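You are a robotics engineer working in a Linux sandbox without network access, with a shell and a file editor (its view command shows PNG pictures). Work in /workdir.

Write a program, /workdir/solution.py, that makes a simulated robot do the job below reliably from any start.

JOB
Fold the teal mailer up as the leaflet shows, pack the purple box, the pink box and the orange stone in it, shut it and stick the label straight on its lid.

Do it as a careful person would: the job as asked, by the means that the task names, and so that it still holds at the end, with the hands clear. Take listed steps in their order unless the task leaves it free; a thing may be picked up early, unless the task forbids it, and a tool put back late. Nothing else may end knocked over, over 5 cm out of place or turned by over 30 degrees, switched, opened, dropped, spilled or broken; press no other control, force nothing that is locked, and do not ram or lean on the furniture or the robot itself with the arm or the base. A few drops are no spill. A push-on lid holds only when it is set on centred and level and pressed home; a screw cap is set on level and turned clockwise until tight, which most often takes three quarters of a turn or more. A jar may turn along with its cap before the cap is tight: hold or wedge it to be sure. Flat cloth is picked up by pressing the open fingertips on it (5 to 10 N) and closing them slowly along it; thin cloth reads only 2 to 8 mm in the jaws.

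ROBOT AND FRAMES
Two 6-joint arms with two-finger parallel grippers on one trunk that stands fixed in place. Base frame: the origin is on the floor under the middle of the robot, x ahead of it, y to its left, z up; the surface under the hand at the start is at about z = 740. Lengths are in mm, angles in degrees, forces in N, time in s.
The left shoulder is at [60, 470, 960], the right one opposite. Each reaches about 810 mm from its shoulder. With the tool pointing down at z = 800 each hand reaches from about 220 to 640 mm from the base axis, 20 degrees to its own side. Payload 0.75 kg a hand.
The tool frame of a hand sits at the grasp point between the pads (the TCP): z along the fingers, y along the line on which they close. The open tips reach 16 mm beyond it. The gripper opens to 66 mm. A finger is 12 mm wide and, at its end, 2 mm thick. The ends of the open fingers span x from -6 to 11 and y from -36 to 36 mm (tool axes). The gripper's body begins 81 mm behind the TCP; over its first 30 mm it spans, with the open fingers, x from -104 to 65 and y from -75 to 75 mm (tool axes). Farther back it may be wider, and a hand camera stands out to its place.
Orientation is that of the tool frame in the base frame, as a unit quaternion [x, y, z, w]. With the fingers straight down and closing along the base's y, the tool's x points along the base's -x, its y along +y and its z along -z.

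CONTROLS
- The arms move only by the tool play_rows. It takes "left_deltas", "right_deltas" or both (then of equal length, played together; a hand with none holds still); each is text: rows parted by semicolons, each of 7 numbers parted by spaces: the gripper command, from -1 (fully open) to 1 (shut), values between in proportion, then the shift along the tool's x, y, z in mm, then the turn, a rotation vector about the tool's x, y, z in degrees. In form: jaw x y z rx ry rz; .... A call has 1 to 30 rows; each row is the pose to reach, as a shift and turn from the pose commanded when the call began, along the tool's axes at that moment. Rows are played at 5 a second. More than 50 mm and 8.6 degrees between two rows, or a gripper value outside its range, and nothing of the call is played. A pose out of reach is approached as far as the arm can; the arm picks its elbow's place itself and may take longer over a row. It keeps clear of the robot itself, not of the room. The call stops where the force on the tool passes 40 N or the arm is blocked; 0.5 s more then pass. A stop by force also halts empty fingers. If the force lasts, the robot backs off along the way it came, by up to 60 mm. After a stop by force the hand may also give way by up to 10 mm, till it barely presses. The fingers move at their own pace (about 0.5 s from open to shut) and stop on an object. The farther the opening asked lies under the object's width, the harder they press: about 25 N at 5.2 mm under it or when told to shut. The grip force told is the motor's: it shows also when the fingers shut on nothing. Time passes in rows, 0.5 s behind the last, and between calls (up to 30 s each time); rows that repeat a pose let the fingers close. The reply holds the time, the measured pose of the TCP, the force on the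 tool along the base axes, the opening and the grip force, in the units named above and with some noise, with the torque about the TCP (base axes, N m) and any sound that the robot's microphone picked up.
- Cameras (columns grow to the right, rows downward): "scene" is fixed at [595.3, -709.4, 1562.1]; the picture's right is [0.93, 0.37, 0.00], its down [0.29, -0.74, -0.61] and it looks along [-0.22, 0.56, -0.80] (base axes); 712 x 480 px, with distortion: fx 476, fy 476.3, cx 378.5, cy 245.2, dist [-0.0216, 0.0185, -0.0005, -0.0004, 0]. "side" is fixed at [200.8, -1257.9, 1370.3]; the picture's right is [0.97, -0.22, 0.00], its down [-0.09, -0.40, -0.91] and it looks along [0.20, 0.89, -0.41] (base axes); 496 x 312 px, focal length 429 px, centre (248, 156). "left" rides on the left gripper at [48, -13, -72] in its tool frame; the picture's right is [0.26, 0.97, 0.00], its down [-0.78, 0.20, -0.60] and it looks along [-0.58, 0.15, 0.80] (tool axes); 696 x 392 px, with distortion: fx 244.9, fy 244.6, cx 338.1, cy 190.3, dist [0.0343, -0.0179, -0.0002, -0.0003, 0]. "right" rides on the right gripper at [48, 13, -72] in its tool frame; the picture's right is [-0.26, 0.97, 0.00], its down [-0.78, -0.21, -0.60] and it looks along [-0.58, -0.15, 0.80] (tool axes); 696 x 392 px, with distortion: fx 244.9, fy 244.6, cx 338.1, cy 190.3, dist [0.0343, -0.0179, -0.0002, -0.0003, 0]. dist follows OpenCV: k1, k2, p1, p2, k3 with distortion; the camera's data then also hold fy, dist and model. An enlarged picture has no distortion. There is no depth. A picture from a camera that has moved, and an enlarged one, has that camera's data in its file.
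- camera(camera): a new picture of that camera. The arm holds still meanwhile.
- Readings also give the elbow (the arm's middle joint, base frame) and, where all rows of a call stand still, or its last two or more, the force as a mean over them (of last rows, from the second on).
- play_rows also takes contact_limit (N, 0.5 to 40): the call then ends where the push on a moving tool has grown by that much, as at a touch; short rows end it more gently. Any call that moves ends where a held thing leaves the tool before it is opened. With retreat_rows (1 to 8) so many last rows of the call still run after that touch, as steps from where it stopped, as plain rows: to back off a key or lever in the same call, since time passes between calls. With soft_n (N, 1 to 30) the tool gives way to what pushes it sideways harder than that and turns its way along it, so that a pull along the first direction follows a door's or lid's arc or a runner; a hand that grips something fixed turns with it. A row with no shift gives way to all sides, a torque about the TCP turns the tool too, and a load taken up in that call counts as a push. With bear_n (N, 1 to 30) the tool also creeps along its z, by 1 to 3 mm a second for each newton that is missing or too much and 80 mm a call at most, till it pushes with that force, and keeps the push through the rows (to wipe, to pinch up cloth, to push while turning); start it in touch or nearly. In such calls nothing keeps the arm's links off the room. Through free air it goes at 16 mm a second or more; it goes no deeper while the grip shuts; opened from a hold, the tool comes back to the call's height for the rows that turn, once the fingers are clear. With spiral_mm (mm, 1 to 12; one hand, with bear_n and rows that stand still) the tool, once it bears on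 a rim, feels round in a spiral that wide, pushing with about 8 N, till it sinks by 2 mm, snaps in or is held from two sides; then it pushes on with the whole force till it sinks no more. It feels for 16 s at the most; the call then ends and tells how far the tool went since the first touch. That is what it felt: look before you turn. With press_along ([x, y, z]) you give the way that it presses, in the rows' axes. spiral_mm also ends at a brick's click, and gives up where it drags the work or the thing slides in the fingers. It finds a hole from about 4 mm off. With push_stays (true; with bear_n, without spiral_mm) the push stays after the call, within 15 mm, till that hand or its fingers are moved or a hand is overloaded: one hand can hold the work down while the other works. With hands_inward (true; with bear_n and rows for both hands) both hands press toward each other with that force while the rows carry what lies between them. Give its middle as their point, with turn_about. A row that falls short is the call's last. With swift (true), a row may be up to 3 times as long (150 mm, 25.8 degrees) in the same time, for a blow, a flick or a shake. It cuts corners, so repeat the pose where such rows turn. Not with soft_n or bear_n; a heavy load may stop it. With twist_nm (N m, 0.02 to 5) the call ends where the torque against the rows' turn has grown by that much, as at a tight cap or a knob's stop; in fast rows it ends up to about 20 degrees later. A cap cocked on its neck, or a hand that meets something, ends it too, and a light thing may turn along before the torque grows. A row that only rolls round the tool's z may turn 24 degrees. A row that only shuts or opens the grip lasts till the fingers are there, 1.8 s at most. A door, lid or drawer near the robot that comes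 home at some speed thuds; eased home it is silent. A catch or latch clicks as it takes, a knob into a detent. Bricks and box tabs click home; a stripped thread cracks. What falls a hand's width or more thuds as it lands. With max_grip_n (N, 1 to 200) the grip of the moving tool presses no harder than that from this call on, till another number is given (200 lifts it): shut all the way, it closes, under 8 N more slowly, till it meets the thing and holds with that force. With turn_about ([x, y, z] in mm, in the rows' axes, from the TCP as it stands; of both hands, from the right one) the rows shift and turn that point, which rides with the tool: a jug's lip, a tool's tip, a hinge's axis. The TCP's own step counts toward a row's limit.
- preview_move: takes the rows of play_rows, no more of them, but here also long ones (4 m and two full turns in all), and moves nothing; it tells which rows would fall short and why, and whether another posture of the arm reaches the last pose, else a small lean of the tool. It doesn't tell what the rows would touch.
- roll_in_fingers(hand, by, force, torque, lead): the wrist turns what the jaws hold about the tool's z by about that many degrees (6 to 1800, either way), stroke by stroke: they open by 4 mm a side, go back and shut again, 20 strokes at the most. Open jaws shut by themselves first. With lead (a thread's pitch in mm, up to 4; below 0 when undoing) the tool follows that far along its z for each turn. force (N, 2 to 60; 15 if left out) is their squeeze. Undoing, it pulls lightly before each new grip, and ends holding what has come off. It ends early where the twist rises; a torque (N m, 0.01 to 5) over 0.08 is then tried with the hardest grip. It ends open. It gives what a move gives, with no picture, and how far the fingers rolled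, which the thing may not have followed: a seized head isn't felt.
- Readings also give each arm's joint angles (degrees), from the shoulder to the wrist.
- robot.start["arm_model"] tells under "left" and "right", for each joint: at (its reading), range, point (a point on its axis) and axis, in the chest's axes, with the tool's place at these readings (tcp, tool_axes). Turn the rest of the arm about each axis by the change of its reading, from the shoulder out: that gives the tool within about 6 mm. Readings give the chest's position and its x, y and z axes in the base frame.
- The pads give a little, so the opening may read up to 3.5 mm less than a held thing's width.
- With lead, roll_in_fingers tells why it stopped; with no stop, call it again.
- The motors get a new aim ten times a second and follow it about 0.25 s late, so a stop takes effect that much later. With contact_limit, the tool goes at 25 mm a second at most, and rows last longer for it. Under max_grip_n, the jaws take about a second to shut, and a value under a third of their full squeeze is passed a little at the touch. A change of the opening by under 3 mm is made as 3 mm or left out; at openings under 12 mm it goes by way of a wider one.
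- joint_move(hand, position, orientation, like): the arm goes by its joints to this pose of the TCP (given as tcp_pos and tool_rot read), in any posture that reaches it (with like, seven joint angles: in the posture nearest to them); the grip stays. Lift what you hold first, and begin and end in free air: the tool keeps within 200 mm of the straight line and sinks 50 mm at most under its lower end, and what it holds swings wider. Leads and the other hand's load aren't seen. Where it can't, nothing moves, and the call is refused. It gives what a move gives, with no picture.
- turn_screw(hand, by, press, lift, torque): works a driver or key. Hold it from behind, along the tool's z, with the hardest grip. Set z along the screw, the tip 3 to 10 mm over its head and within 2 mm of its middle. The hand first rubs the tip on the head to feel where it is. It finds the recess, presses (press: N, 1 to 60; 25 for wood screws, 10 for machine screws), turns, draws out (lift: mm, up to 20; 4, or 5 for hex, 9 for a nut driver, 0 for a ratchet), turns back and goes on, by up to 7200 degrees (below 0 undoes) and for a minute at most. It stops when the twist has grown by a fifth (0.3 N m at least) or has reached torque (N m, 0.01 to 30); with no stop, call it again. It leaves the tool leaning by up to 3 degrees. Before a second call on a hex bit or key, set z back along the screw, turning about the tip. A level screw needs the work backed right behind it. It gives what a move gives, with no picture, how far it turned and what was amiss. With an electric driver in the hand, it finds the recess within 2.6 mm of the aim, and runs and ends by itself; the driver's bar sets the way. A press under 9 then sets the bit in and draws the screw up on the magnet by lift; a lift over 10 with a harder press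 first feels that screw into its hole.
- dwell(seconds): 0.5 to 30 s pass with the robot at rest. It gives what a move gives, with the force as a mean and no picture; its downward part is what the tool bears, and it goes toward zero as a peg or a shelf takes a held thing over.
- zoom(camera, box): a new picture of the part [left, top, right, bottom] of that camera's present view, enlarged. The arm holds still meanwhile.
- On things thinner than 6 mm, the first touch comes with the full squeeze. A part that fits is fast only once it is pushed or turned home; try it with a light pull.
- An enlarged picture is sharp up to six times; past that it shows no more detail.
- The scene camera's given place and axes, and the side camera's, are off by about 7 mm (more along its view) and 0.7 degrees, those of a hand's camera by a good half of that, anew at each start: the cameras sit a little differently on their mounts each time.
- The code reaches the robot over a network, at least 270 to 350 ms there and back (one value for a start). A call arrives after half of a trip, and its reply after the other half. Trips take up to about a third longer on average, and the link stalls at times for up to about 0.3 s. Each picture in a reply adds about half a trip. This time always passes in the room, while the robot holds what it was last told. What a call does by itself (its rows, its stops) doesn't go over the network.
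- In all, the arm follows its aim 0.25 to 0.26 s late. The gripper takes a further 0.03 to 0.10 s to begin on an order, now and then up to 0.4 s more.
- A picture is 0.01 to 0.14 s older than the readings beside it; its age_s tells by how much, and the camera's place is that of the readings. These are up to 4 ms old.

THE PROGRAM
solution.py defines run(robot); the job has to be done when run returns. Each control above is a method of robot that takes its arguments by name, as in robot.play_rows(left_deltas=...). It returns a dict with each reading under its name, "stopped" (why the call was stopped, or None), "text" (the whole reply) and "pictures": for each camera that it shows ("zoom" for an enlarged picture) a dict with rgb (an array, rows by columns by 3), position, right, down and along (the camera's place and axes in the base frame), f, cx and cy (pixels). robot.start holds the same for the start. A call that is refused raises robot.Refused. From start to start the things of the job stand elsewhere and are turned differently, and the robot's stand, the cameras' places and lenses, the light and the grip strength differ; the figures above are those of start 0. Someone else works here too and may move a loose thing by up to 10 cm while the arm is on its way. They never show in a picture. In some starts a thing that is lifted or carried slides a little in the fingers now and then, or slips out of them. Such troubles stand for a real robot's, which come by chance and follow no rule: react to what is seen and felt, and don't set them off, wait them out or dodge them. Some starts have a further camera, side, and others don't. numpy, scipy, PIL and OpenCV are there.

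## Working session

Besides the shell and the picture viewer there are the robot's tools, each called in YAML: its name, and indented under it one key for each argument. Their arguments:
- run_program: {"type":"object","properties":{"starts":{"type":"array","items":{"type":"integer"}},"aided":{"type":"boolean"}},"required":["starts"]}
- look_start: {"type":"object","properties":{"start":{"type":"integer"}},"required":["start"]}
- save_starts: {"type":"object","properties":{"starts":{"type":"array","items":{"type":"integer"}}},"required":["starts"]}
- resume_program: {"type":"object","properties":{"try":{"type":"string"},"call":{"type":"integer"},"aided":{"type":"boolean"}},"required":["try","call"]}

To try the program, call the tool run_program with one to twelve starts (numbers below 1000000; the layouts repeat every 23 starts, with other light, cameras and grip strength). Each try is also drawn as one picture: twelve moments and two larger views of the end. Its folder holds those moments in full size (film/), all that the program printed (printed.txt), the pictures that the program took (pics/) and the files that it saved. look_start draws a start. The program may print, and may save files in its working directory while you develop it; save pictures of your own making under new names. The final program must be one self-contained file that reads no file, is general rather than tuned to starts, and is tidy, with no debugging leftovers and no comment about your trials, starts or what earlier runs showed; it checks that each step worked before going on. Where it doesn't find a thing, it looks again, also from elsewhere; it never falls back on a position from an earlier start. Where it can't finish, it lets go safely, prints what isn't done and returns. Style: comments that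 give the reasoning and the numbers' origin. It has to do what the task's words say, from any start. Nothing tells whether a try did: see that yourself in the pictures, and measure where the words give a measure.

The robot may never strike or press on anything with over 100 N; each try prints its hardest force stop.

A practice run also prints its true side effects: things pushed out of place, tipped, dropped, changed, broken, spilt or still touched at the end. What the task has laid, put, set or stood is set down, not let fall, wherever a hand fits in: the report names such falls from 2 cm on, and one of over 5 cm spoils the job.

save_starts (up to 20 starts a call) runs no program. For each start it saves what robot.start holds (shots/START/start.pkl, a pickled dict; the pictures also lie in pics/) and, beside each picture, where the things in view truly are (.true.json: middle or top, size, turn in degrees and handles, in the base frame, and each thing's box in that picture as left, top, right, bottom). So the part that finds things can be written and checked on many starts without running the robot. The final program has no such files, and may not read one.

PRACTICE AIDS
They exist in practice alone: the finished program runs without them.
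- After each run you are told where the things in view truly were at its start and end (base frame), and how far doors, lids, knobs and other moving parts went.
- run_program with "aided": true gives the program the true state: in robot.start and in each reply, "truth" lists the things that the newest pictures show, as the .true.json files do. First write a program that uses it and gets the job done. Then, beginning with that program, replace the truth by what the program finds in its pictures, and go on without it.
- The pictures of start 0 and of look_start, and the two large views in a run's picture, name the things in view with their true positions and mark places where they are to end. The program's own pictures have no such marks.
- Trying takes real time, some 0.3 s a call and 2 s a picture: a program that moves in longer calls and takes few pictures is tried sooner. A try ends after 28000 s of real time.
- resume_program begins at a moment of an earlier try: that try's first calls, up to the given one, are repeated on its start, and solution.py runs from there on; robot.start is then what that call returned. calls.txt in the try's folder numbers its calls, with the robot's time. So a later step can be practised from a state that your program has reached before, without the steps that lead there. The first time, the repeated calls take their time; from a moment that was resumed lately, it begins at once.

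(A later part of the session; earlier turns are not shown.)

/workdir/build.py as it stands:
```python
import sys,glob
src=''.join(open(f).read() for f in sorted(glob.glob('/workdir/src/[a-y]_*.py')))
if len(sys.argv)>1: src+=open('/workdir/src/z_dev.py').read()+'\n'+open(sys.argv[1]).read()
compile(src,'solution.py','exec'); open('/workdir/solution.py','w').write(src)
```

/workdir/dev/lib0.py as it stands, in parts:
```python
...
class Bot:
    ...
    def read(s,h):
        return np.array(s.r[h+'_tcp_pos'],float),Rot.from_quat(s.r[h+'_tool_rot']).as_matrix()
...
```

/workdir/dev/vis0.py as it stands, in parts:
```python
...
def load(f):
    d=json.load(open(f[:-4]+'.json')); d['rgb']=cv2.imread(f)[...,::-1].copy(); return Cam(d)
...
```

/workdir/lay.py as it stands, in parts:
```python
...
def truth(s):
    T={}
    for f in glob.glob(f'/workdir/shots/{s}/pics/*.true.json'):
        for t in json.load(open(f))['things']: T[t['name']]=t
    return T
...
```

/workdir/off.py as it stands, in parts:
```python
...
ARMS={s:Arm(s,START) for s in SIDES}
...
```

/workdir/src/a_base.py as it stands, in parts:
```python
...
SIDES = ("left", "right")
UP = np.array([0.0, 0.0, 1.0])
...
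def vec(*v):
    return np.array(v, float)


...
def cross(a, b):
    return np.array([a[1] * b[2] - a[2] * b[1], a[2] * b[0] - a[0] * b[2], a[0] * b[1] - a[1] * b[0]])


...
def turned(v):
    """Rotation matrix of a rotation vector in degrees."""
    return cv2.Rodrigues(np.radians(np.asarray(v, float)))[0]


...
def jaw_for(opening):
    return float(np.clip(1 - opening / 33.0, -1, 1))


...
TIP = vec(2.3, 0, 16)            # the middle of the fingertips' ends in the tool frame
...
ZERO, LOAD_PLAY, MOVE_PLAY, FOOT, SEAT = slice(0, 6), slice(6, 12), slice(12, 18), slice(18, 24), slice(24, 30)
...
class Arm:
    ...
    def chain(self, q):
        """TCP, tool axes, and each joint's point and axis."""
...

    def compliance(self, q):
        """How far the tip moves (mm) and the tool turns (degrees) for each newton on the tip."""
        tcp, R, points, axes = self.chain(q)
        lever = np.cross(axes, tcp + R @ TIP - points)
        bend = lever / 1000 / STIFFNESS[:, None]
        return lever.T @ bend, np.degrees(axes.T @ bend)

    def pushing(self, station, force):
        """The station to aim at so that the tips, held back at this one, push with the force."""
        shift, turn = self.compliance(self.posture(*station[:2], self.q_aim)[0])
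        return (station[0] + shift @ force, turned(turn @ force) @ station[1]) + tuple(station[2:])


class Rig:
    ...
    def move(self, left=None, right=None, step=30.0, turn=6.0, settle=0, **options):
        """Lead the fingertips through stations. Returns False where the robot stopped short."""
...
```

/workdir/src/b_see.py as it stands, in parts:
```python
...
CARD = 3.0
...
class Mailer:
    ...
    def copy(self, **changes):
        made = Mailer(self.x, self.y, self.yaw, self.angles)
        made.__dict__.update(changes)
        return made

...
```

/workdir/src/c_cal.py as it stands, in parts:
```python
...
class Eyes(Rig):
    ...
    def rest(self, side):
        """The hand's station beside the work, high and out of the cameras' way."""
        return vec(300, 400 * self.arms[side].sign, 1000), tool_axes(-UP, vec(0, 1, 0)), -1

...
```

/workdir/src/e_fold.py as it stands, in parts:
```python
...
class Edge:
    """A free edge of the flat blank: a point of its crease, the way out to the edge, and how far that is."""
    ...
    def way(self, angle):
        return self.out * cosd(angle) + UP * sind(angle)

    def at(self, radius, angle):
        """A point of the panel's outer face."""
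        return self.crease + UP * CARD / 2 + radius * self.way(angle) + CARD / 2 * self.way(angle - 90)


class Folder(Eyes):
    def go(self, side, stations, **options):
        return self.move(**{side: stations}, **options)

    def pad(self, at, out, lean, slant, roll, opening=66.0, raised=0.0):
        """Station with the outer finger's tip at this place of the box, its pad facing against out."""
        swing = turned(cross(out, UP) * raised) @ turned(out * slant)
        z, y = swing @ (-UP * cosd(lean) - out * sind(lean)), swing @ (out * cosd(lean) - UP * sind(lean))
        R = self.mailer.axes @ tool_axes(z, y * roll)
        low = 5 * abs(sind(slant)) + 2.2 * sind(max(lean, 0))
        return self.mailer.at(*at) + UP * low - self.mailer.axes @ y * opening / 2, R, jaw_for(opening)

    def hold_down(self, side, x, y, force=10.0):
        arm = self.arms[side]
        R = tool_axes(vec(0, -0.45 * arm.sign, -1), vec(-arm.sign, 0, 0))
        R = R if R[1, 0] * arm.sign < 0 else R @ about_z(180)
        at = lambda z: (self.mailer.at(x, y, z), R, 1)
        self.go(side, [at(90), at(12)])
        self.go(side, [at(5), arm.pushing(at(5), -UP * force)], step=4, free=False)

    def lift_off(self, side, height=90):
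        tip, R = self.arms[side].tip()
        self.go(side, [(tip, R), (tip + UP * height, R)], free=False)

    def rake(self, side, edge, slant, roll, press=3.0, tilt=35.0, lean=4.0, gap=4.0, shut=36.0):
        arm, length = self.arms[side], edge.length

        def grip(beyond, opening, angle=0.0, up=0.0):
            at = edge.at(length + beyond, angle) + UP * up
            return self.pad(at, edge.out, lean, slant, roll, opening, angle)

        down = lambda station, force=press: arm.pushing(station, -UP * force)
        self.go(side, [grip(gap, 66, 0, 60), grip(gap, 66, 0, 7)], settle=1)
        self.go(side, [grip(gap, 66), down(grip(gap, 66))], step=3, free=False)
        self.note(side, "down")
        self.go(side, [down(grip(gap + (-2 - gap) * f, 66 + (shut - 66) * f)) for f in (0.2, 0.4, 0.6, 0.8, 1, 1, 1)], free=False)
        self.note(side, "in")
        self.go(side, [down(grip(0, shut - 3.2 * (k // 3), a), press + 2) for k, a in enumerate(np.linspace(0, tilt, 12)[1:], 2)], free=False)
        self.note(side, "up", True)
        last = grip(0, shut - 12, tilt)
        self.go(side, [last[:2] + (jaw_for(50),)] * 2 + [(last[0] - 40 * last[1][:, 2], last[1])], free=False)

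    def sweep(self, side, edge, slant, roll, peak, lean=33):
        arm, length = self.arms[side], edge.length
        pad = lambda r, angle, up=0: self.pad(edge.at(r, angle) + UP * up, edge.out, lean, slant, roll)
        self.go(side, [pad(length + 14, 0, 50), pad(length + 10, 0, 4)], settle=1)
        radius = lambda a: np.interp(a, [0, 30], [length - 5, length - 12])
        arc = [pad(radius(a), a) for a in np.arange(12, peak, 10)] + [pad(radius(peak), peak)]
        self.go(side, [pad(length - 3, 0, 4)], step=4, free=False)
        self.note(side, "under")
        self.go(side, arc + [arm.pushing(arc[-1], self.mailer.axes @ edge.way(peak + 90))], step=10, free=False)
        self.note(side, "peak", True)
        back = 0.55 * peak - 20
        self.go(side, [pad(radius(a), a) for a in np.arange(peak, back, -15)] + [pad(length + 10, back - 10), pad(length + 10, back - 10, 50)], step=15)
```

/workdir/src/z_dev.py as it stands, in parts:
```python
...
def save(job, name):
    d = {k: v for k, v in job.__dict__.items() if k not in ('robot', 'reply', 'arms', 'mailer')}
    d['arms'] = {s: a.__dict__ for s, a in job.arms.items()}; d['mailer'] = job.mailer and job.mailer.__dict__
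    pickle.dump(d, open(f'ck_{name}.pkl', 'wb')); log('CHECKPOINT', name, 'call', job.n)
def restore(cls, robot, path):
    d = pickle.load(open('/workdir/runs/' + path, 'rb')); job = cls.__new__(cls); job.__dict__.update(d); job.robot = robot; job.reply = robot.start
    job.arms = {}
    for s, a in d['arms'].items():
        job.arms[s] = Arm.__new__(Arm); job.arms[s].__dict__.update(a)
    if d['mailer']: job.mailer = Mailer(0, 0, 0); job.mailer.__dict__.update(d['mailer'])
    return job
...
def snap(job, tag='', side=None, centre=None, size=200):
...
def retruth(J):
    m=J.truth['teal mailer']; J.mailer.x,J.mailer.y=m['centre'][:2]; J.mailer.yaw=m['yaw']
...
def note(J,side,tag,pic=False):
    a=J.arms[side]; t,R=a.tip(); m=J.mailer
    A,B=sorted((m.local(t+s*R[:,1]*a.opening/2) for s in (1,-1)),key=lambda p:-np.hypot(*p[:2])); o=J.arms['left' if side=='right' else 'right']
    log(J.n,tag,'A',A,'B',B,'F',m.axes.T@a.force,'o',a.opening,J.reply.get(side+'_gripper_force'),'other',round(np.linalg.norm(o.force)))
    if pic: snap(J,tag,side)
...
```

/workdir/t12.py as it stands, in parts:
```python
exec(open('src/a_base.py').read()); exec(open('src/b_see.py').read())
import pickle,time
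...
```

View /workdir/m.png

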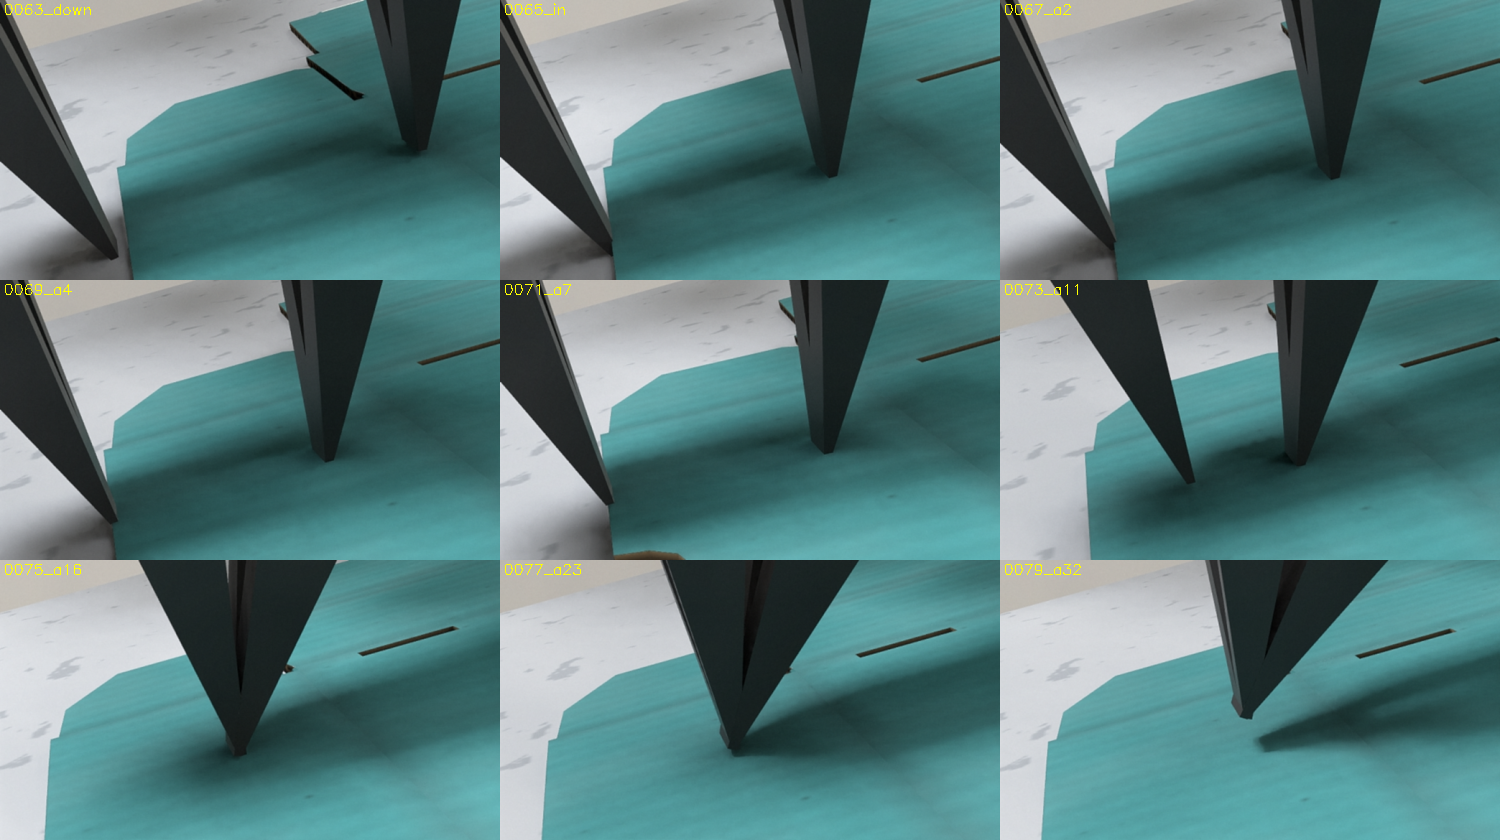

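```bash
cd /workdir; python3 - <<'E'
s=open('src/e_fold.py').read()
a=s.index('    def rake('); b=s.index('    def sweep(')
s=s[:a]+'''    def rake(self, side, edge, slant, roll, press=3.0, tilt=30.0, gap=3.5, squeeze=6):
        arm, length = self.arms[side], edge.length

        def grip(opening, rise, up=0.0):
            """The outer tip beyond the edge, and the inner one this far above the card."""
            lean = np.degrees(np.arcsin((CARD + rise) / opening))
            return self.pad(edge.at(length + gap, 0) + UP * up, edge.out, lean, slant, roll, opening)

        down = lambda station, force=press: arm.pushing(station, -UP * force)
        self.go(side, [grip(66, 1.2, 60), grip(66, 1.2, 7)], settle=1)
        self.go(side, [grip(66, 1.2), down(grip(66, 1.2))], step=3, free=False)
        self.note(side, "down")
        for k in range(1, 8):
            station = grip(66 - 3.2 * k, 1.0 - 0.33 * k)
            self.go(side, [down(station)] * 2, free=False, max_grip_n=squeeze)
            if arm.opening > 66 - 3.2 * k + 0.8 and self.reply[side + "_gripper_force"] > 3.5:
                break
        self.note(side, f"in{k}")
        hinge = self.mailer.at(*(edge.crease + edge.out * (gap + min(length - arm.opening, 0)) + UP * CARD))
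        axis = self.mailer.axes @ cross(edge.out, UP)
        swung = lambda a: (hinge + turned(axis * a) @ (station[0] - hinge), turned(axis * a) @ station[1], jaw_for(arm.opening - 6))
        self.go(side, [down(swung(a), press + 1) for a in np.r_[1, 2, 3.5, np.arange(5, tilt + 1, 2.5)]], free=False)
        self.note(side, "up", True)
        last = swung(tilt)
        self.go(side, [last[:2] + (-1,)] * 2 + [(last[0] - 40 * last[1][:, 2], last[1])], free=False, max_grip_n=200)

'''+s[b:]
open('src/e_fold.py','w').write(s)
E
cat > x.py <<'E'
def run(robot):
    J=restore(Folder,robot,'026_start22/ck_placed.pkl'); retruth(J)
    def fold(side,e,slant,roll,peak=0,**k):
        J.rake(side,e,slant,roll,**k); snap(J,'raked',side); retruth(J)
    fold('left',Edge('left back ear',(-90,74),(-1,0),49.5),-20,1)
    fold('left',Edge('left front ear',(-90,-74),(-1,0),49.5),0,1)
    fold('left',Edge('left inner wall',(-158.2,0),(-1,0),57),0,1)
    J.move(left=[J.rest('left')])
    fold('right',Edge('right back ear',(90,74),(1,0),49.5),20,-1)
    fold('right',Edge('right front ear',(90,-74),(1,0),49.5),0,-1)
    fold('right',Edge('right inner wall',(158.2,0),(1,0),57),0,-1)
    fold('right',Edge('front wall',(40,-52.6),(0,-1),57.4),-10,1)
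E
python3 build.py x.py; python3 dry.py 22
```

```text
dry run ok
```

resume_program:
  try: "runs/026_start22"
  call: 56
  aided: true

```text
start 22: the program ran to its end; ended at 256 s after 86 calls; force stops 0; side effects: none; picture: runs/035_start22/film.png
truly, at the start (base frame, mm): teal mailer middle [352.0, -22.0, 741.0], turned -92.0 degrees; purple box middle [481.0, 242.0, 748.0], turned -166.0 degrees; teal mailer inside top [356.0, -22.0, 743.0], turned -92.0 degrees; pink box middle [259.0, -388.0, 748.0], turned -93.0 degrees; orange stone middle [404.0, -512.0, 749.0], turned -100.0 degrees; label middle [342.0, -363.0, 815.0], turned -90.0 degrees; label feeder middle [379.0, -364.0, 777.0], turned -90.0 degrees; teal mailer right inner wall middle [347.0, -209.0, 741.0], turned to 0.0 degrees (shut 90.0, open 0.0); teal mailer front wall middle [271.0, -20.0, 741.0], turned to -0.0 degrees (shut 90.0, open 0.0); teal mailer right wall top middle [348.0, -177.0, 741.0], turned to 0.0 degrees (shut 90.0, open 0.0); teal mailer left front ear middle [275.0, 93.0, 741.0], turned to -0.0 degrees (shut 90.0, open 0.0); teal mailer left outer wall middle [355.0, 100.0, 741.0], turned to -0.0 degrees (shut 90.0, open 0.0); teal mailer right outer wall middle [349.0, -145.0, 741.0], turned to -0.0 degrees (shut 90.0, open 0.0); teal mailer left wall top middle [356.0, 133.0, 741.0], turned to 0.0 degrees (shut 90.0, open 0.0); teal mailer right front ear middle [269.0, -133.0, 741.0], turned to -0.0 degrees (shut 90.0, open 0.0); teal mailer back wall middle [434.0, -24.0, 741.0], turned to -0.0 degrees (shut 90.0, open 0.0)
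truly, at the end (base frame, mm): teal mailer middle [398.0, -2.0, 742.0], turned -87.0 degrees; purple box middle [481.0, 243.0, 748.0], turned -166.0 degrees; teal mailer inside top [402.0, -2.0, 743.0], turned -87.0 degrees; pink box middle [259.0, -388.0, 748.0], turned -93.0 degrees; orange stone middle [404.0, -512.0, 749.0], turned -100.0 degrees; label middle [342.0, -363.0, 815.0], turned -90.0 degrees; teal mailer front wall middle [317.0, -5.0, 742.0], turned to 0.0 degrees (shut 90.0, open 0.0); teal mailer right front ear middle [323.0, -118.0, 747.0], turned to 12.6 degrees (shut 90.0, open 0.0); teal mailer right outer wall middle [403.0, -124.0, 742.0], turned to 0.0 degrees (shut 90.0, open 0.0); teal mailer right wall top middle [405.0, -156.0, 742.0], turned to -0.2 degrees (shut 90.0, open 0.0); teal mailer right inner wall middle [406.0, -188.0, 745.0], turned to 6.7 degrees (shut 90.0, open 0.0); teal mailer back wall middle [479.0, 2.0, 742.0], turned to -0.0 degrees (shut 90.0, open 0.0); teal mailer right back ear middle [483.0, -111.0, 745.0], turned to 9.9 degrees (shut 90.0, open 0.0); teal mailer left front ear middle [312.0, 107.0, 746.0], turned to 11.4 degrees (shut 90.0, open 0.0); teal mailer left outer wall middle [392.0, 121.0, 742.0], turned to 0.1 degrees (shut 90.0, open 0.0); teal mailer left wall top middle [391.0, 153.0, 742.0], turned to -1.2 degrees (shut 90.0, open 0.0)
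truly, parts that move: teal mailer right inner wall turns from 90 (shut) to 0 (open) degrees: 0 at the start, 0 to 24.9 on the way, 6.7 at the end; teal mailer front wall turns from 90 (shut) to 0 (open) degrees: -0 at the start, -0 to 0.2 on the way, 0 at the end; teal mailer right wall top turns from 90 (shut) to 0 (open) degrees: 0 at the start, -0.2 to 4.8 on the way, -0.2 at the end; teal mailer left front ear turns from 90 (shut) to 0 (open) degrees: -0 at the start, -0 to 31.7 on the way, 11.4 at the end; teal mailer left outer wall turns from 90 (shut) to 0 (open) degrees: -0 at the start, -0.1 to 0.1 on the way, 0.1 at the end; teal mailer right outer wall turns from 90 (shut) to 0 (open) degrees: -0 at the start, -0.1 to 0.1 on the way, 0 at the end; teal mailer left wall top turns from 90 (shut) to 0 (open) degrees: 0 at the start, -1.3 to 2.4 on the way, -1.2 at the end; teal mailer right front ear turns from 90 (shut) to 0 (open) degrees: -0 at the start, -0 to 33.6 on the way, 12.6 at the end
```

```bash
cd /workdir; ./L 4 400
```

```text
/workdir/runs/035_start22
59 down A [-145.3   73.     2.4] B [-79.4  71.5   5.6] F [-5.6 -5.7 19.6] o 66.0 0.1 other 3
63 in4 A [-144.9   72.4    1.9] B [-89.   71.9   4.4] F [2.4 1.  9. ] o 56.0 6.5 other 2
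64 up A [-136.5   72.4   30. ] B [-89.2  72.    5.6] F [-6.4 -5.4 14.3] o 53.2 5.3 other 2
65 up T: [392.0, -1.0, 742.0] -88.0 0 {'Lback ear': 35}
67 raked T: [393.0, -4.0, 742.0] -89.0 0 {'Lback ear': 13}
70 down A [-144.5  -73.3   -0.3] B [-78.6 -73.    3.7] F [-0.7 -1.1 20.9] o 66.0 0.2 other 2
76 in6 A [-143.4  -73.7    0.4] B [-93.8 -73.8   2.6] F [5.3 2.9 5. ] o 49.6 5.0 other 1
77 up A [-137.4  -73.9   25.8] B [-95.2 -73.8   3.9] F [-5.3 -2.7 13.5] o 47.6 4.9 other 2
78 up T: [392.0, 0.0, 742.0] -89.0 0 {'Lfront ear': 32, 'Lback ear': 13}
80 raked T: [394.0, -5.0, 742.0] -89.0 0 {'Lfront ear': 11, 'Lback ear': 13}
83 down A [-220.9   -0.7   -0.7] B [-155.    -0.7    3.1] F [-1.2 -2.1 19.4] o 66.0 1.2 other 2
88 in5 A [-217.7   -1.7   -0.3] B [-166.2   -1.9    2.2] F [2.7 3.  6.1] o 51.6 5.6 other 1
89 up A [-211.1   -1.8   28.2] B [-165.8   -1.9    5.3] F [-2.7 -3.7 11. ] o 50.8 3.9 other 1
90 up T: [394.0, -4.0, 742.0] -89.0 0 {'Linner': 27, 'Lwall top': 2, 'Lfront ear': 11, 'Lback ear': 13}
92 raked T: [395.0, -7.0, 742.0] -89.0 0 {'Linner': 7, 'Lwall top': -1, 'Lfront ear': 11, 'Lback ear': 13}
96 down A [144.1  73.7   2.9] B [78.2 72.2  6.7] F [ 0.9 -0.9 14.5] o 66.0 0.0 other 3
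102 in6 A [143.   72.6   2. ] B [93.1 72.4  4.5] F [-2.9  1.4  6.6] o 50.0 3.8 other 3
103 up A [135.5  72.2  26.8] B [94.9 72.   6.1] F [ 5.3 -5.6 13. ] o 45.6 6.9 other 2
104 up T: [395.0, -10.0, 742.0] -89.0 0 {'Rback ear': 30}
106 raked T: [396.0, -6.0, 742.0] -88.0 0 {'Rback ear': 10, 'Lback ear': 13}
109 down A [146.4 -75.2   0.3] B [ 80.5 -74.4   4.1] F [ 2.2 -2.5 17.4] o 66.0 1.4 other 2
114 in5 A [142.2 -75.3   0.1] B [ 88.3 -75.3   2.9] F [-6.6  4.2  5.2] o 54.0 3.9 other 1
115 up A [134.8 -75.6  27.6] B [ 89.2 -75.5   4.3] F [ 2.8 -3.1 11.8] o 51.2 3.9 other 1
116 up T: [395.0, -9.0, 742.0] -88.0 0 {'Rfront ear': 34, 'Rback ear': 10, 'Lfront ear': 11}
118 raked T: [397.0, -5.0, 742.0] -88.0 0 {'Rfront ear': 13, 'Rback ear': 10, 'Lfront ear': 11}
121 down A [221.5  -2.6  -0.4] B [155.6  -2.    3.4] F [ 1.6 -2.6 17.6] o 66.0 0.0 other 1
126 in5 A [217.8  -2.2  -0.3] B [164.3  -2.3   2.5] F [-5.   4.4  6.1] o 53.6 5.4 other 1
127 up A [210.8  -2.4  28.6] B [163.1  -2.4   4.6] F [ 3.4 -4.7 11.4] o 53.4 4.4 other 1
128 up T: [396.0, -7.0, 742.0] -87.0 0 {'Rinner': 25, 'Rwall top': 5, 'Rfront ear': 13, 'Rback ear': 10}
130 raked T: [396.0, -5.0, 742.0] -87.0 0 {'Rinner': 7, 'Rfront ear': 13, 'Rback ear': 10}
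133 down A [  43.1 -116.3    2. ] B [ 43.  -50.4   5.8] F [ 5.  -3.1 18.9] o 66.0 0.1 other 1
138 in5 A [  41.9 -113.4    1.9] B [ 42.1 -62.    4.5] F [-0.6  0.8  8.9] o 51.4 6.2 other 0
139 up A [  42.4 -103.1   25.9] B [ 42.6 -62.3   5.5] F [ 2.5 -2.8  8.3] o 45.6 0.1 other 1
140 up T: [394.0, -4.0, 741.0] -88.0 0 {'Rinner': 7, 'Rfront ear': 13, 'Lwall top': -1, 'Rback ear': 10, 'Lfront ear': 11}
142 raked T: [398.0, -2.0, 742.0] -87.0 0 {'Rinner': 7, 'Rfront ear': 13, 'Lwall top': -1, 'Rback ear': 10, 'Lfront ear': 11}
```

```bash
cd /workdir; python3 - <<'E'
s=open('src/e_fold.py').read()
s=s.replace("tilt=30.0, gap=3.5","tilt=38.0, gap=2.5").replace("grip(66, 1.2","grip(66, 0.6").replace("1.0 - 0.33 * k","0.3 - 0.3 * k")
s=s.replace("force=10.0):","force=2.0):")
a=s.index('    def sweep(')
s=s[:a]+'''    def sweep(self, side, edge, slant, roll, peak, lean=33):
        length = edge.length

        def tip(radius, angle, up=0.0):
            at = edge.at(radius, angle) + 2.0 * edge.way(angle - 90)
            return self.pad(at + UP * (up + max(0, 3.5 - at[2])), edge.out, lean, slant, roll, 0)

        self.go(side, [tip(length + 14, 0, 50), tip(length + 10, 0)], settle=1)
        radius = lambda a: np.interp(a, [0, 30], [length - 6, length - 14])
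        arc = [tip(radius(a), a) for a in np.arange(12, peak, 10)] + [tip(radius(peak), peak)]
        self.go(side, [tip(length - 5, 0)], step=4, free=False)
        self.note(side, "under")
        self.go(side, arc, step=10, free=False)
        self.note(side, "peak", True)
        back = 0.55 * peak - 20
        self.go(side, [tip(radius(a), a) for a in np.arange(peak, back, -15)] + [tip(length + 10, back - 10), tip(length + 10, back - 10, 50)], step=15)
'''
open('src/e_fold.py','w').write(s)
E
cat > x.py <<'E'
def run(robot):
    J=restore(Folder,robot,'026_start22/ck_placed.pkl'); retruth(J)
    def rake(side,e,slant,roll,**k):
        for i in range(3):
            J.rake(side,e,slant,roll,**k); snap(J,'raked',side); retruth(J)
            if J.truth[e.name].get('now',9)>5 or 'DRY' in globals(): break
    other={'left':'right','right':'left'}
    def fold(side,e,slant,roll,peak,hold,**k):
        rake(side,e,slant,roll,**k)
        J.go(side,[(J.arms[side].tip()[0]+vec(0,60*J.arms[side].sign,40),J.arms[side].tip()[1])])
        J.hold_down(other[side],*hold); J.note(other[side],'hold')
        J.sweep(side,e,slant,roll,peak); snap(J,'rest',side); retruth(J)
        J.lift_off(other[side]); J.move(**{other[side]:[J.rest(other[side])]})
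    rake('left',Edge('left inner wall',(-158.2,0),(-1,0),57),0,1)
    fold('left',Edge('left back ear',(-90,74),(-1,0),49.5),-20,1,158,(60,0))
    J.move(left=[J.rest('left')])
    rake('right',Edge('right inner wall',(158.2,0),(1,0),57),0,-1)
    fold('right',Edge('right back ear',(90,74),(1,0),49.5),20,-1,158,(-60,0))
    save(J,'ears')
    fold('right',Edge('front wall',(40,-52.6),(0,-1),57.4),-10,1,162,(-65,25))
    J.move(right=[J.rest('right')]); snap(J,'end'); save(J,'front')
E
python3 build.py x.py; python3 dry.py 22
```

```text
Traceback (most recent call last):
  File "/workdir/dry.py", line 28, in <module>
    try: G['run'](Fake()); print('dry run ok')
         ~~~~~~~~^^^^^^^^
  File "/workdir/solution.py", line 980, in run
    fold('left',Edge('left back ear',(-90,74),(-1,0),49.5),-20,1,158,(60,0))
    ~~~~^^^^^^^^^^^^^^^^^^^^^^^^^^^^^^^^^^^^^^^^^^^^^^^^^^^^^^^^^^^^^^^^^^^^
  File "/workdir/solution.py", line 974, in fold
    rake(side,e,slant,roll,**k)
    ~~~~^^^^^^^^^^^^^^^^^^^^^^^
  File "/workdir/solution.py", line 970, in rake
    J.rake(side,e,slant,roll,**k); snap(J,'raked',side); retruth(J)
    ~~~~~~^^^^^^^^^^^^^^^^^^^^^^^
  File "/workdir/solution.py", line 868, in rake
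    self.go(side, [down(swung(a), press + 1) for a in np.r_[1, 2, 3.5, np.arange(5, tilt + 1, 2.5)]], free=False)
    ~~~~~~~^^^^^^^^^^^^^^^^^^^^^^^^^^^^^^^^^^^^^^^^^^^^^^^^^^^^^^^^^^^^^^^^^^^^^^^^^^^^^^^^^^^^^^^^^^^^^^^^^^^^^^
  File "/workdir/solution.py", line 825, in go
    return self.move(**{side: stations}, **options)
           ~~~~~~~~~^^^^^^^^^^^^^^^^^^^^^^^^^^^^^^^
  File "/workdir/solution.py", line 241, in move
    paths = {side: self.joint_path(self.arms[side], stations, step, turn)
                   ~~~~~~~~~~~~~~~^^^^^^^^^^^^^^^^^^^^^^^^^^^^^^^^^^^^^^^
  File "/workdir/solution.py", line 234, in joint_path
    raise GiveUp(f"the {arm.side} hand cannot reach {np.round(goal)}")
<run_path>.GiveUp: the left hand cannot reach [456. 112. 751.]
```

```bash
cd /workdir; cat > t.py <<'E'
exec(open('off.py').read())
import json,glob
a=ARMS['left']; print(a.limits.tolist(), a.points.round(), a.home)
for q3 in (-20,-10,0,10,20,30,40,60):
    q=a.home.copy(); q[2]=q3; P=a.chain(q)[2]; print(q3, np.linalg.norm(P[4]-P[1]).round())
for s in range(23):
    T=json.load(open(glob.glob(f'shots/{s}/pics/*scene.true.json')[0]))
    T=T if isinstance(T,list) else T.get('things',T)
    for t in T:
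        if 'leaflet' in t['name'] or 'feeder' in t['name']: print(s,t['name'],t.get('centre'),t.get('size'),t.get('yaw'),end=' | ')
    print()
E
python3 t.py
```

```text
[[-172.0, 172.0], [-101.0, 67.0], [5.0, 175.0], [-172.0, 172.0], [-102.0, 123.0], [-172.0, 172.0]] [[  60.  470.  912.]
 [  60.  470.  960.]
 [ 172.  312. 1197.]
 [ 288.  150. 1190.]
 [ 346.   68. 1187.]
 [ 345.   69. 1082.]] [54.5 28.1 63.9  0.1 88.9 54.2]
-20 584.0
-10 595.0
0 603.0
10 606.0
20 604.0
30 598.0
40 587.0
60 552.0

1 label feeder [507.0, -260.0, 777.0] [120.0, 118.0, 75.0] -108.0 | 


4 label feeder [365.0, -407.0, 777.0] [120.0, 118.0, 75.0] -68.0 | 4 mailer leaflet [601.0, -383.0, 873.0] [420.0, 193.0, 265.0] -89.0 | 
5 label feeder [473.0, -362.0, 777.0] [120.0, 118.0, 75.0] -74.0 | 
6 label feeder [463.0, -304.0, 777.0] [120.0, 118.0, 75.0] -99.0 | 
7 label feeder [443.0, -280.0, 777.0] [120.0, 118.0, 75.0] -109.0 | 
8 label feeder [458.0, -211.0, 777.0] [120.0, 118.0, 75.0] -90.0 | 
9 label feeder [458.0, -349.0, 777.0] [120.0, 118.0, 75.0] -85.0 | 
10 label feeder [483.0, -300.0, 777.0] [120.0, 118.0, 75.0] -100.0 | 


13 label feeder [531.0, -237.0, 777.0] [120.0, 118.0, 75.0] -88.0 | 
14 label feeder [383.0, -235.0, 777.0] [120.0, 118.0, 75.0] -98.0 | 
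15 label feeder [524.0, -287.0, 777.0] [120.0, 118.0, 75.0] -64.0 | 






22 label feeder [379.0, -364.0, 777.0] [120.0, 118.0, 75.0] -90.0 | 
```

```bash
cd /workdir; cat > t.py <<'E'
exec(open('off.py').read())
import json,glob
L={}
for s in range(23):
    D={}
    for f in glob.glob(f'shots/{s}/pics/*.true.json'):
        T=json.load(open(f)); T=T if isinstance(T,list) else T.get('things',T)
        for t in T: D[t['name']]=t
    L[s]=D
    print(s,[(k[:6],D[k]['centre'][:2],D[k]['yaw']) for k in ('label','mailer leaflet') if k in D])
pickle.dump(L,open('truths.pkl','wb'))
ims=[cv2.imread(f'shots/{s}/pics/000_scene.png')[100:480,200:712] for s in (2,8,9,11,14,17,19,20,21)]
cv2.imwrite('m.png',np.vstack([np.hstack(ims[i:i+3]) for i in (0,3,6)]))
E
python3 t.py
```

```text
0 [('label', [453.0, -355.0], -90.0)]
1 [('label', [472.0, -249.0], -108.0)]
2 [('label', [442.0, -296.0], -88.0)]
3 [('label', [529.0, -357.0], -110.0)]
4 [('label', [331.0, -420.0], -68.0), ('mailer', [601.0, -383.0], -89.0)]
5 [('label', [438.0, -372.0], -74.0)]
6 [('label', [427.0, -298.0], -99.0)]
7 [('label', [408.0, -267.0], -109.0)]
8 [('label', [421.0, -211.0], -90.0)]
9 [('label', [422.0, -352.0], -85.0)]
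10 [('label', [447.0, -293.0], -100.0)]
11 [('label', [542.0, -172.0], -80.0)]
12 [('label', [474.0, -346.0], -102.0)]
13 [('label', [494.0, -239.0], -88.0)]
14 [('label', [346.0, -230.0], -98.0)]
15 [('label', [490.0, -303.0], -64.0)]
16 [('label', [515.0, -282.0], -84.0)]
17 [('label', [493.0, -103.0], -88.0)]
18 [('label', [430.0, -477.0], -97.0)]
19 [('label', [477.0, -117.0], -101.0)]
20 [('label', [443.0, -279.0], -85.0)]
21 [('label', [455.0, -327.0], -90.0)]
22 [('label', [342.0, -363.0], -90.0)]
```

View /workdir/m.png

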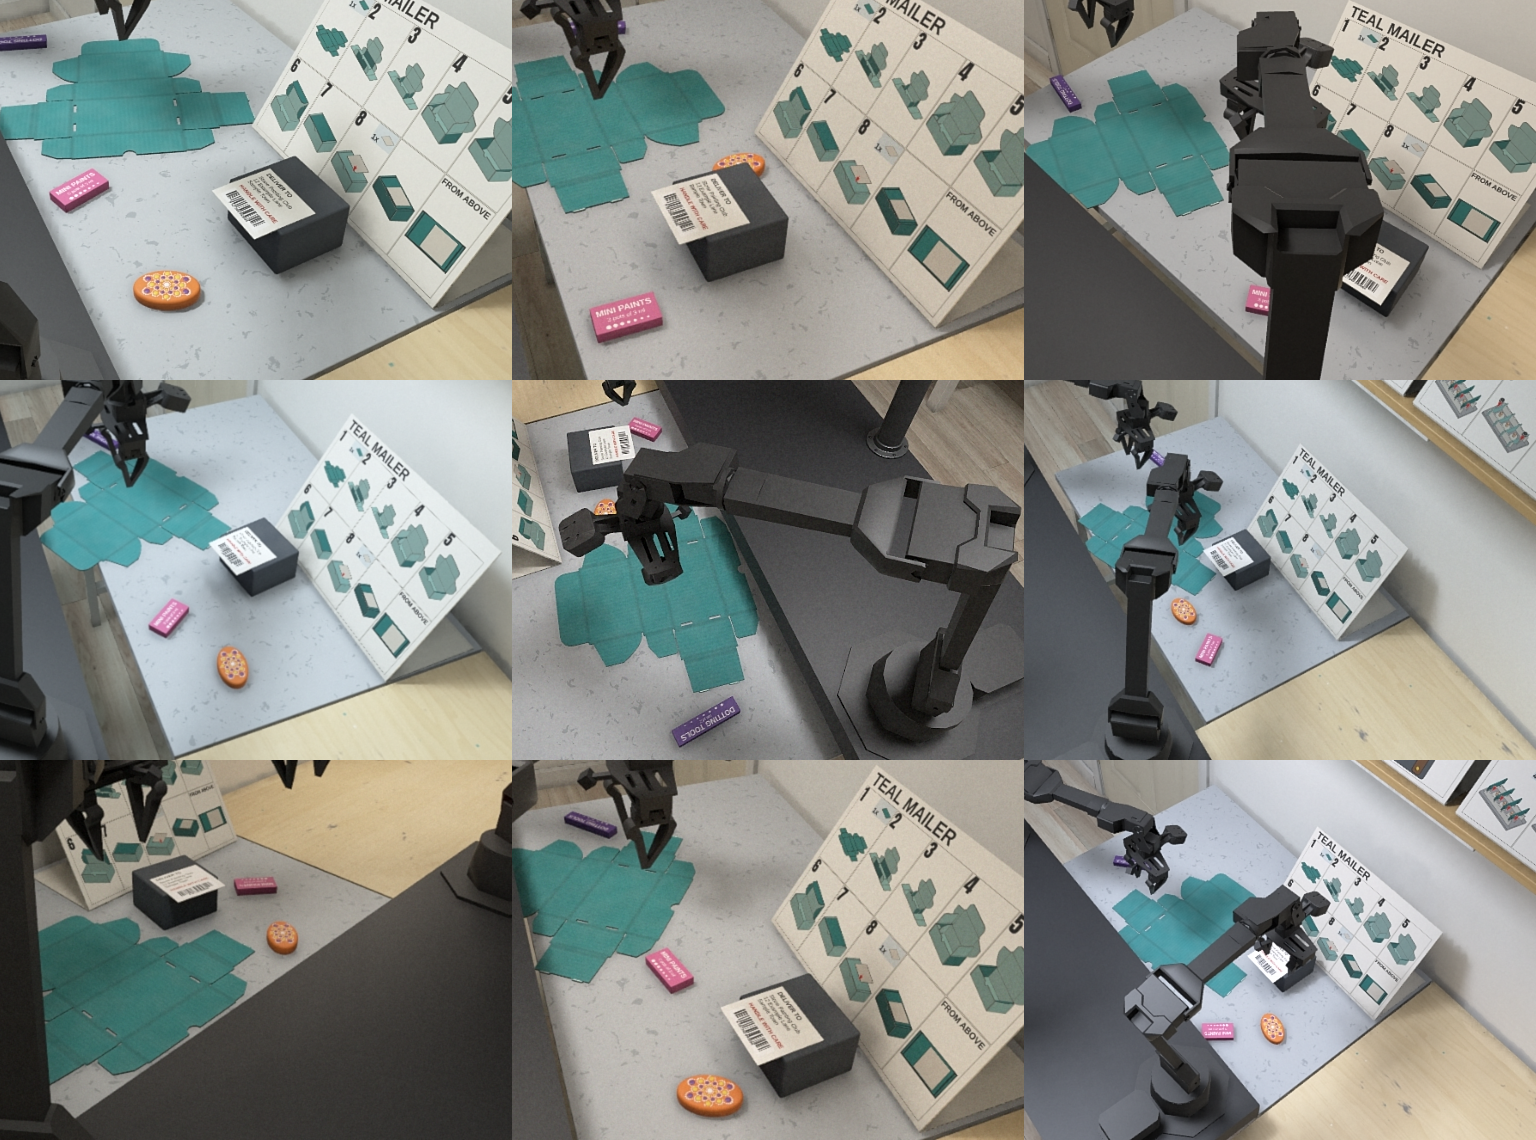

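```bash
cd /workdir; cat > t.py <<'E'
exec(open('off.py').read())
np.set_printoptions(precision=3)
for s in SIDES:
  a=ARMS[s]; t,R,P,A=a.chain(vec(0,0,90,0,0,0)); print(t,R,P,A,sep='\n')
E
python3 t.py
```

```text
[ 619.221  470.068 1260.253]
[[ 0.001 -0.     1.   ]
 [-0.001  1.     0.   ]
 [-1.    -0.001  0.001]]
[[  60.     470.     912.1  ]
 [  60.     470.     960.1  ]
 [ 119.556  470.027 1260.151]
 [ 319.49   470.089 1260.189]
 [ 419.501  470.091 1260.109]
 [ 524.212  470.027 1260.168]]
[[ 0.  0. -1.]
 [-0.  1.  0.]
 [-0.  1.  0.]
 [-1. -0. -0.]
 [-0.  1.  0.]
 [-1. -0. -0.]]
[ 619.231 -470.041 1260.245]
[[ 0.001  0.     1.   ]
 [ 0.001  1.    -0.   ]
 [-1.     0.001  0.001]]
[[  60.    -470.     912.   ]
 [  60.    -470.     960.1  ]
 [ 119.592 -469.995 1260.06 ]
 [ 319.579 -469.973 1260.103]
 [ 419.505 -470.036 1260.121]
 [ 524.219 -470.005 1260.17 ]]
[[ 0.  0.  1.]
 [ 0.  1.  0.]
 [ 0.  1. -0.]
 [ 1. -0.  0.]
 [ 0.  1.  0.]
 [ 1. -0.  0.]]
```

```bash
cd /workdir; python3 - <<'E'
s=open('src/a_base.py').read()
s=s.replace('''    def compliance(self, q):''','''    def postures(self, stations):
        """Joint angles for many stations at once, in closed form, and the room (mm) left to the arm's limits.

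        The shoulder, elbow and wrist bend in one upright plane, and the wrist's three axes meet in a point."""
        tcp, R0, (_, shoulder, elbow, _, wrist, _), _ = self.chain(vec(0, 0, 90, 0, 0, 0))
        a, b = np.linalg.norm(elbow - shoulder), np.linalg.norm(wrist - elbow)
        crook = np.arctan2(*(elbow - shoulder)[::2])
        R = np.array([s[1] for s in stations])
        x, y, h = (np.array([s[0] for s in stations]) - R @ (TIP + R0.T @ (tcp - wrist)) - self.error[FOOT][:3] - shoulder).T
        span = np.sqrt(x * x + y * y + h * h)
        bend = np.arccos(np.clip((span ** 2 - a * a - b * b) / (2 * a * b), -1, 1))
        heading, upper = np.arctan2(y, x), np.arctan2(np.hypot(x, y), h) - np.arctan2(b * np.sin(bend), a + b * np.cos(bend))
        forearm = Rotation.from_euler("ZY", np.c_[heading, upper + bend - np.pi / 2])
        hand = (forearm.inv() * Rotation.from_matrix(R @ R0.T)).as_euler("XYX")
        mirror = vec(-self.sign, 1, 1, -self.sign, 1, -self.sign)
        q = np.degrees(np.c_[heading, upper - crook, bend + crook, hand]) * mirror - self.error[ZERO]
        # A degree at a joint counts as 3 mm. The wrist must stay bent, or its two rolling joints would spin.
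        room = 3 * np.minimum(np.minimum(q - self.limits[:, 0], self.limits[:, 1] - q)[:, [0, 1, 3, 4, 5]].min(1), q[:, 4] - 10)
        return q, np.minimum(room, np.minimum(a + b - 4 - span, span - 170))

    def compliance(self, q):''')
open('src/a_base.py','w').write(s)
E
cat > t.py <<'E'
exec(open('off.py').read())
import time
rng=np.random.default_rng(0)
for s in SIDES:
  a=ARMS[s]; Q=np.c_[rng.uniform(-20,90,5),rng.uniform(0,50,5),rng.uniform(30,120,5),rng.uniform(-90,90,5),rng.uniform(20,110,5),rng.uniform(-170,170,5)]
  st=[(t+R@TIP,R) for t,R in (a.chain(q)[:2] for q in Q)]
  t=time.time(); q,room=a.postures(st); print(np.abs(q-Q).max(),room,time.time()-t)
E
python3 t.py
```

```text
0.11625784117313742 [37.7  4.3 25.5  7.  60.8] 0.0005540847778320312
0.03722763967876119 [96.5 47.7 67.6 45.9 59.1] 0.0003063678741455078
```

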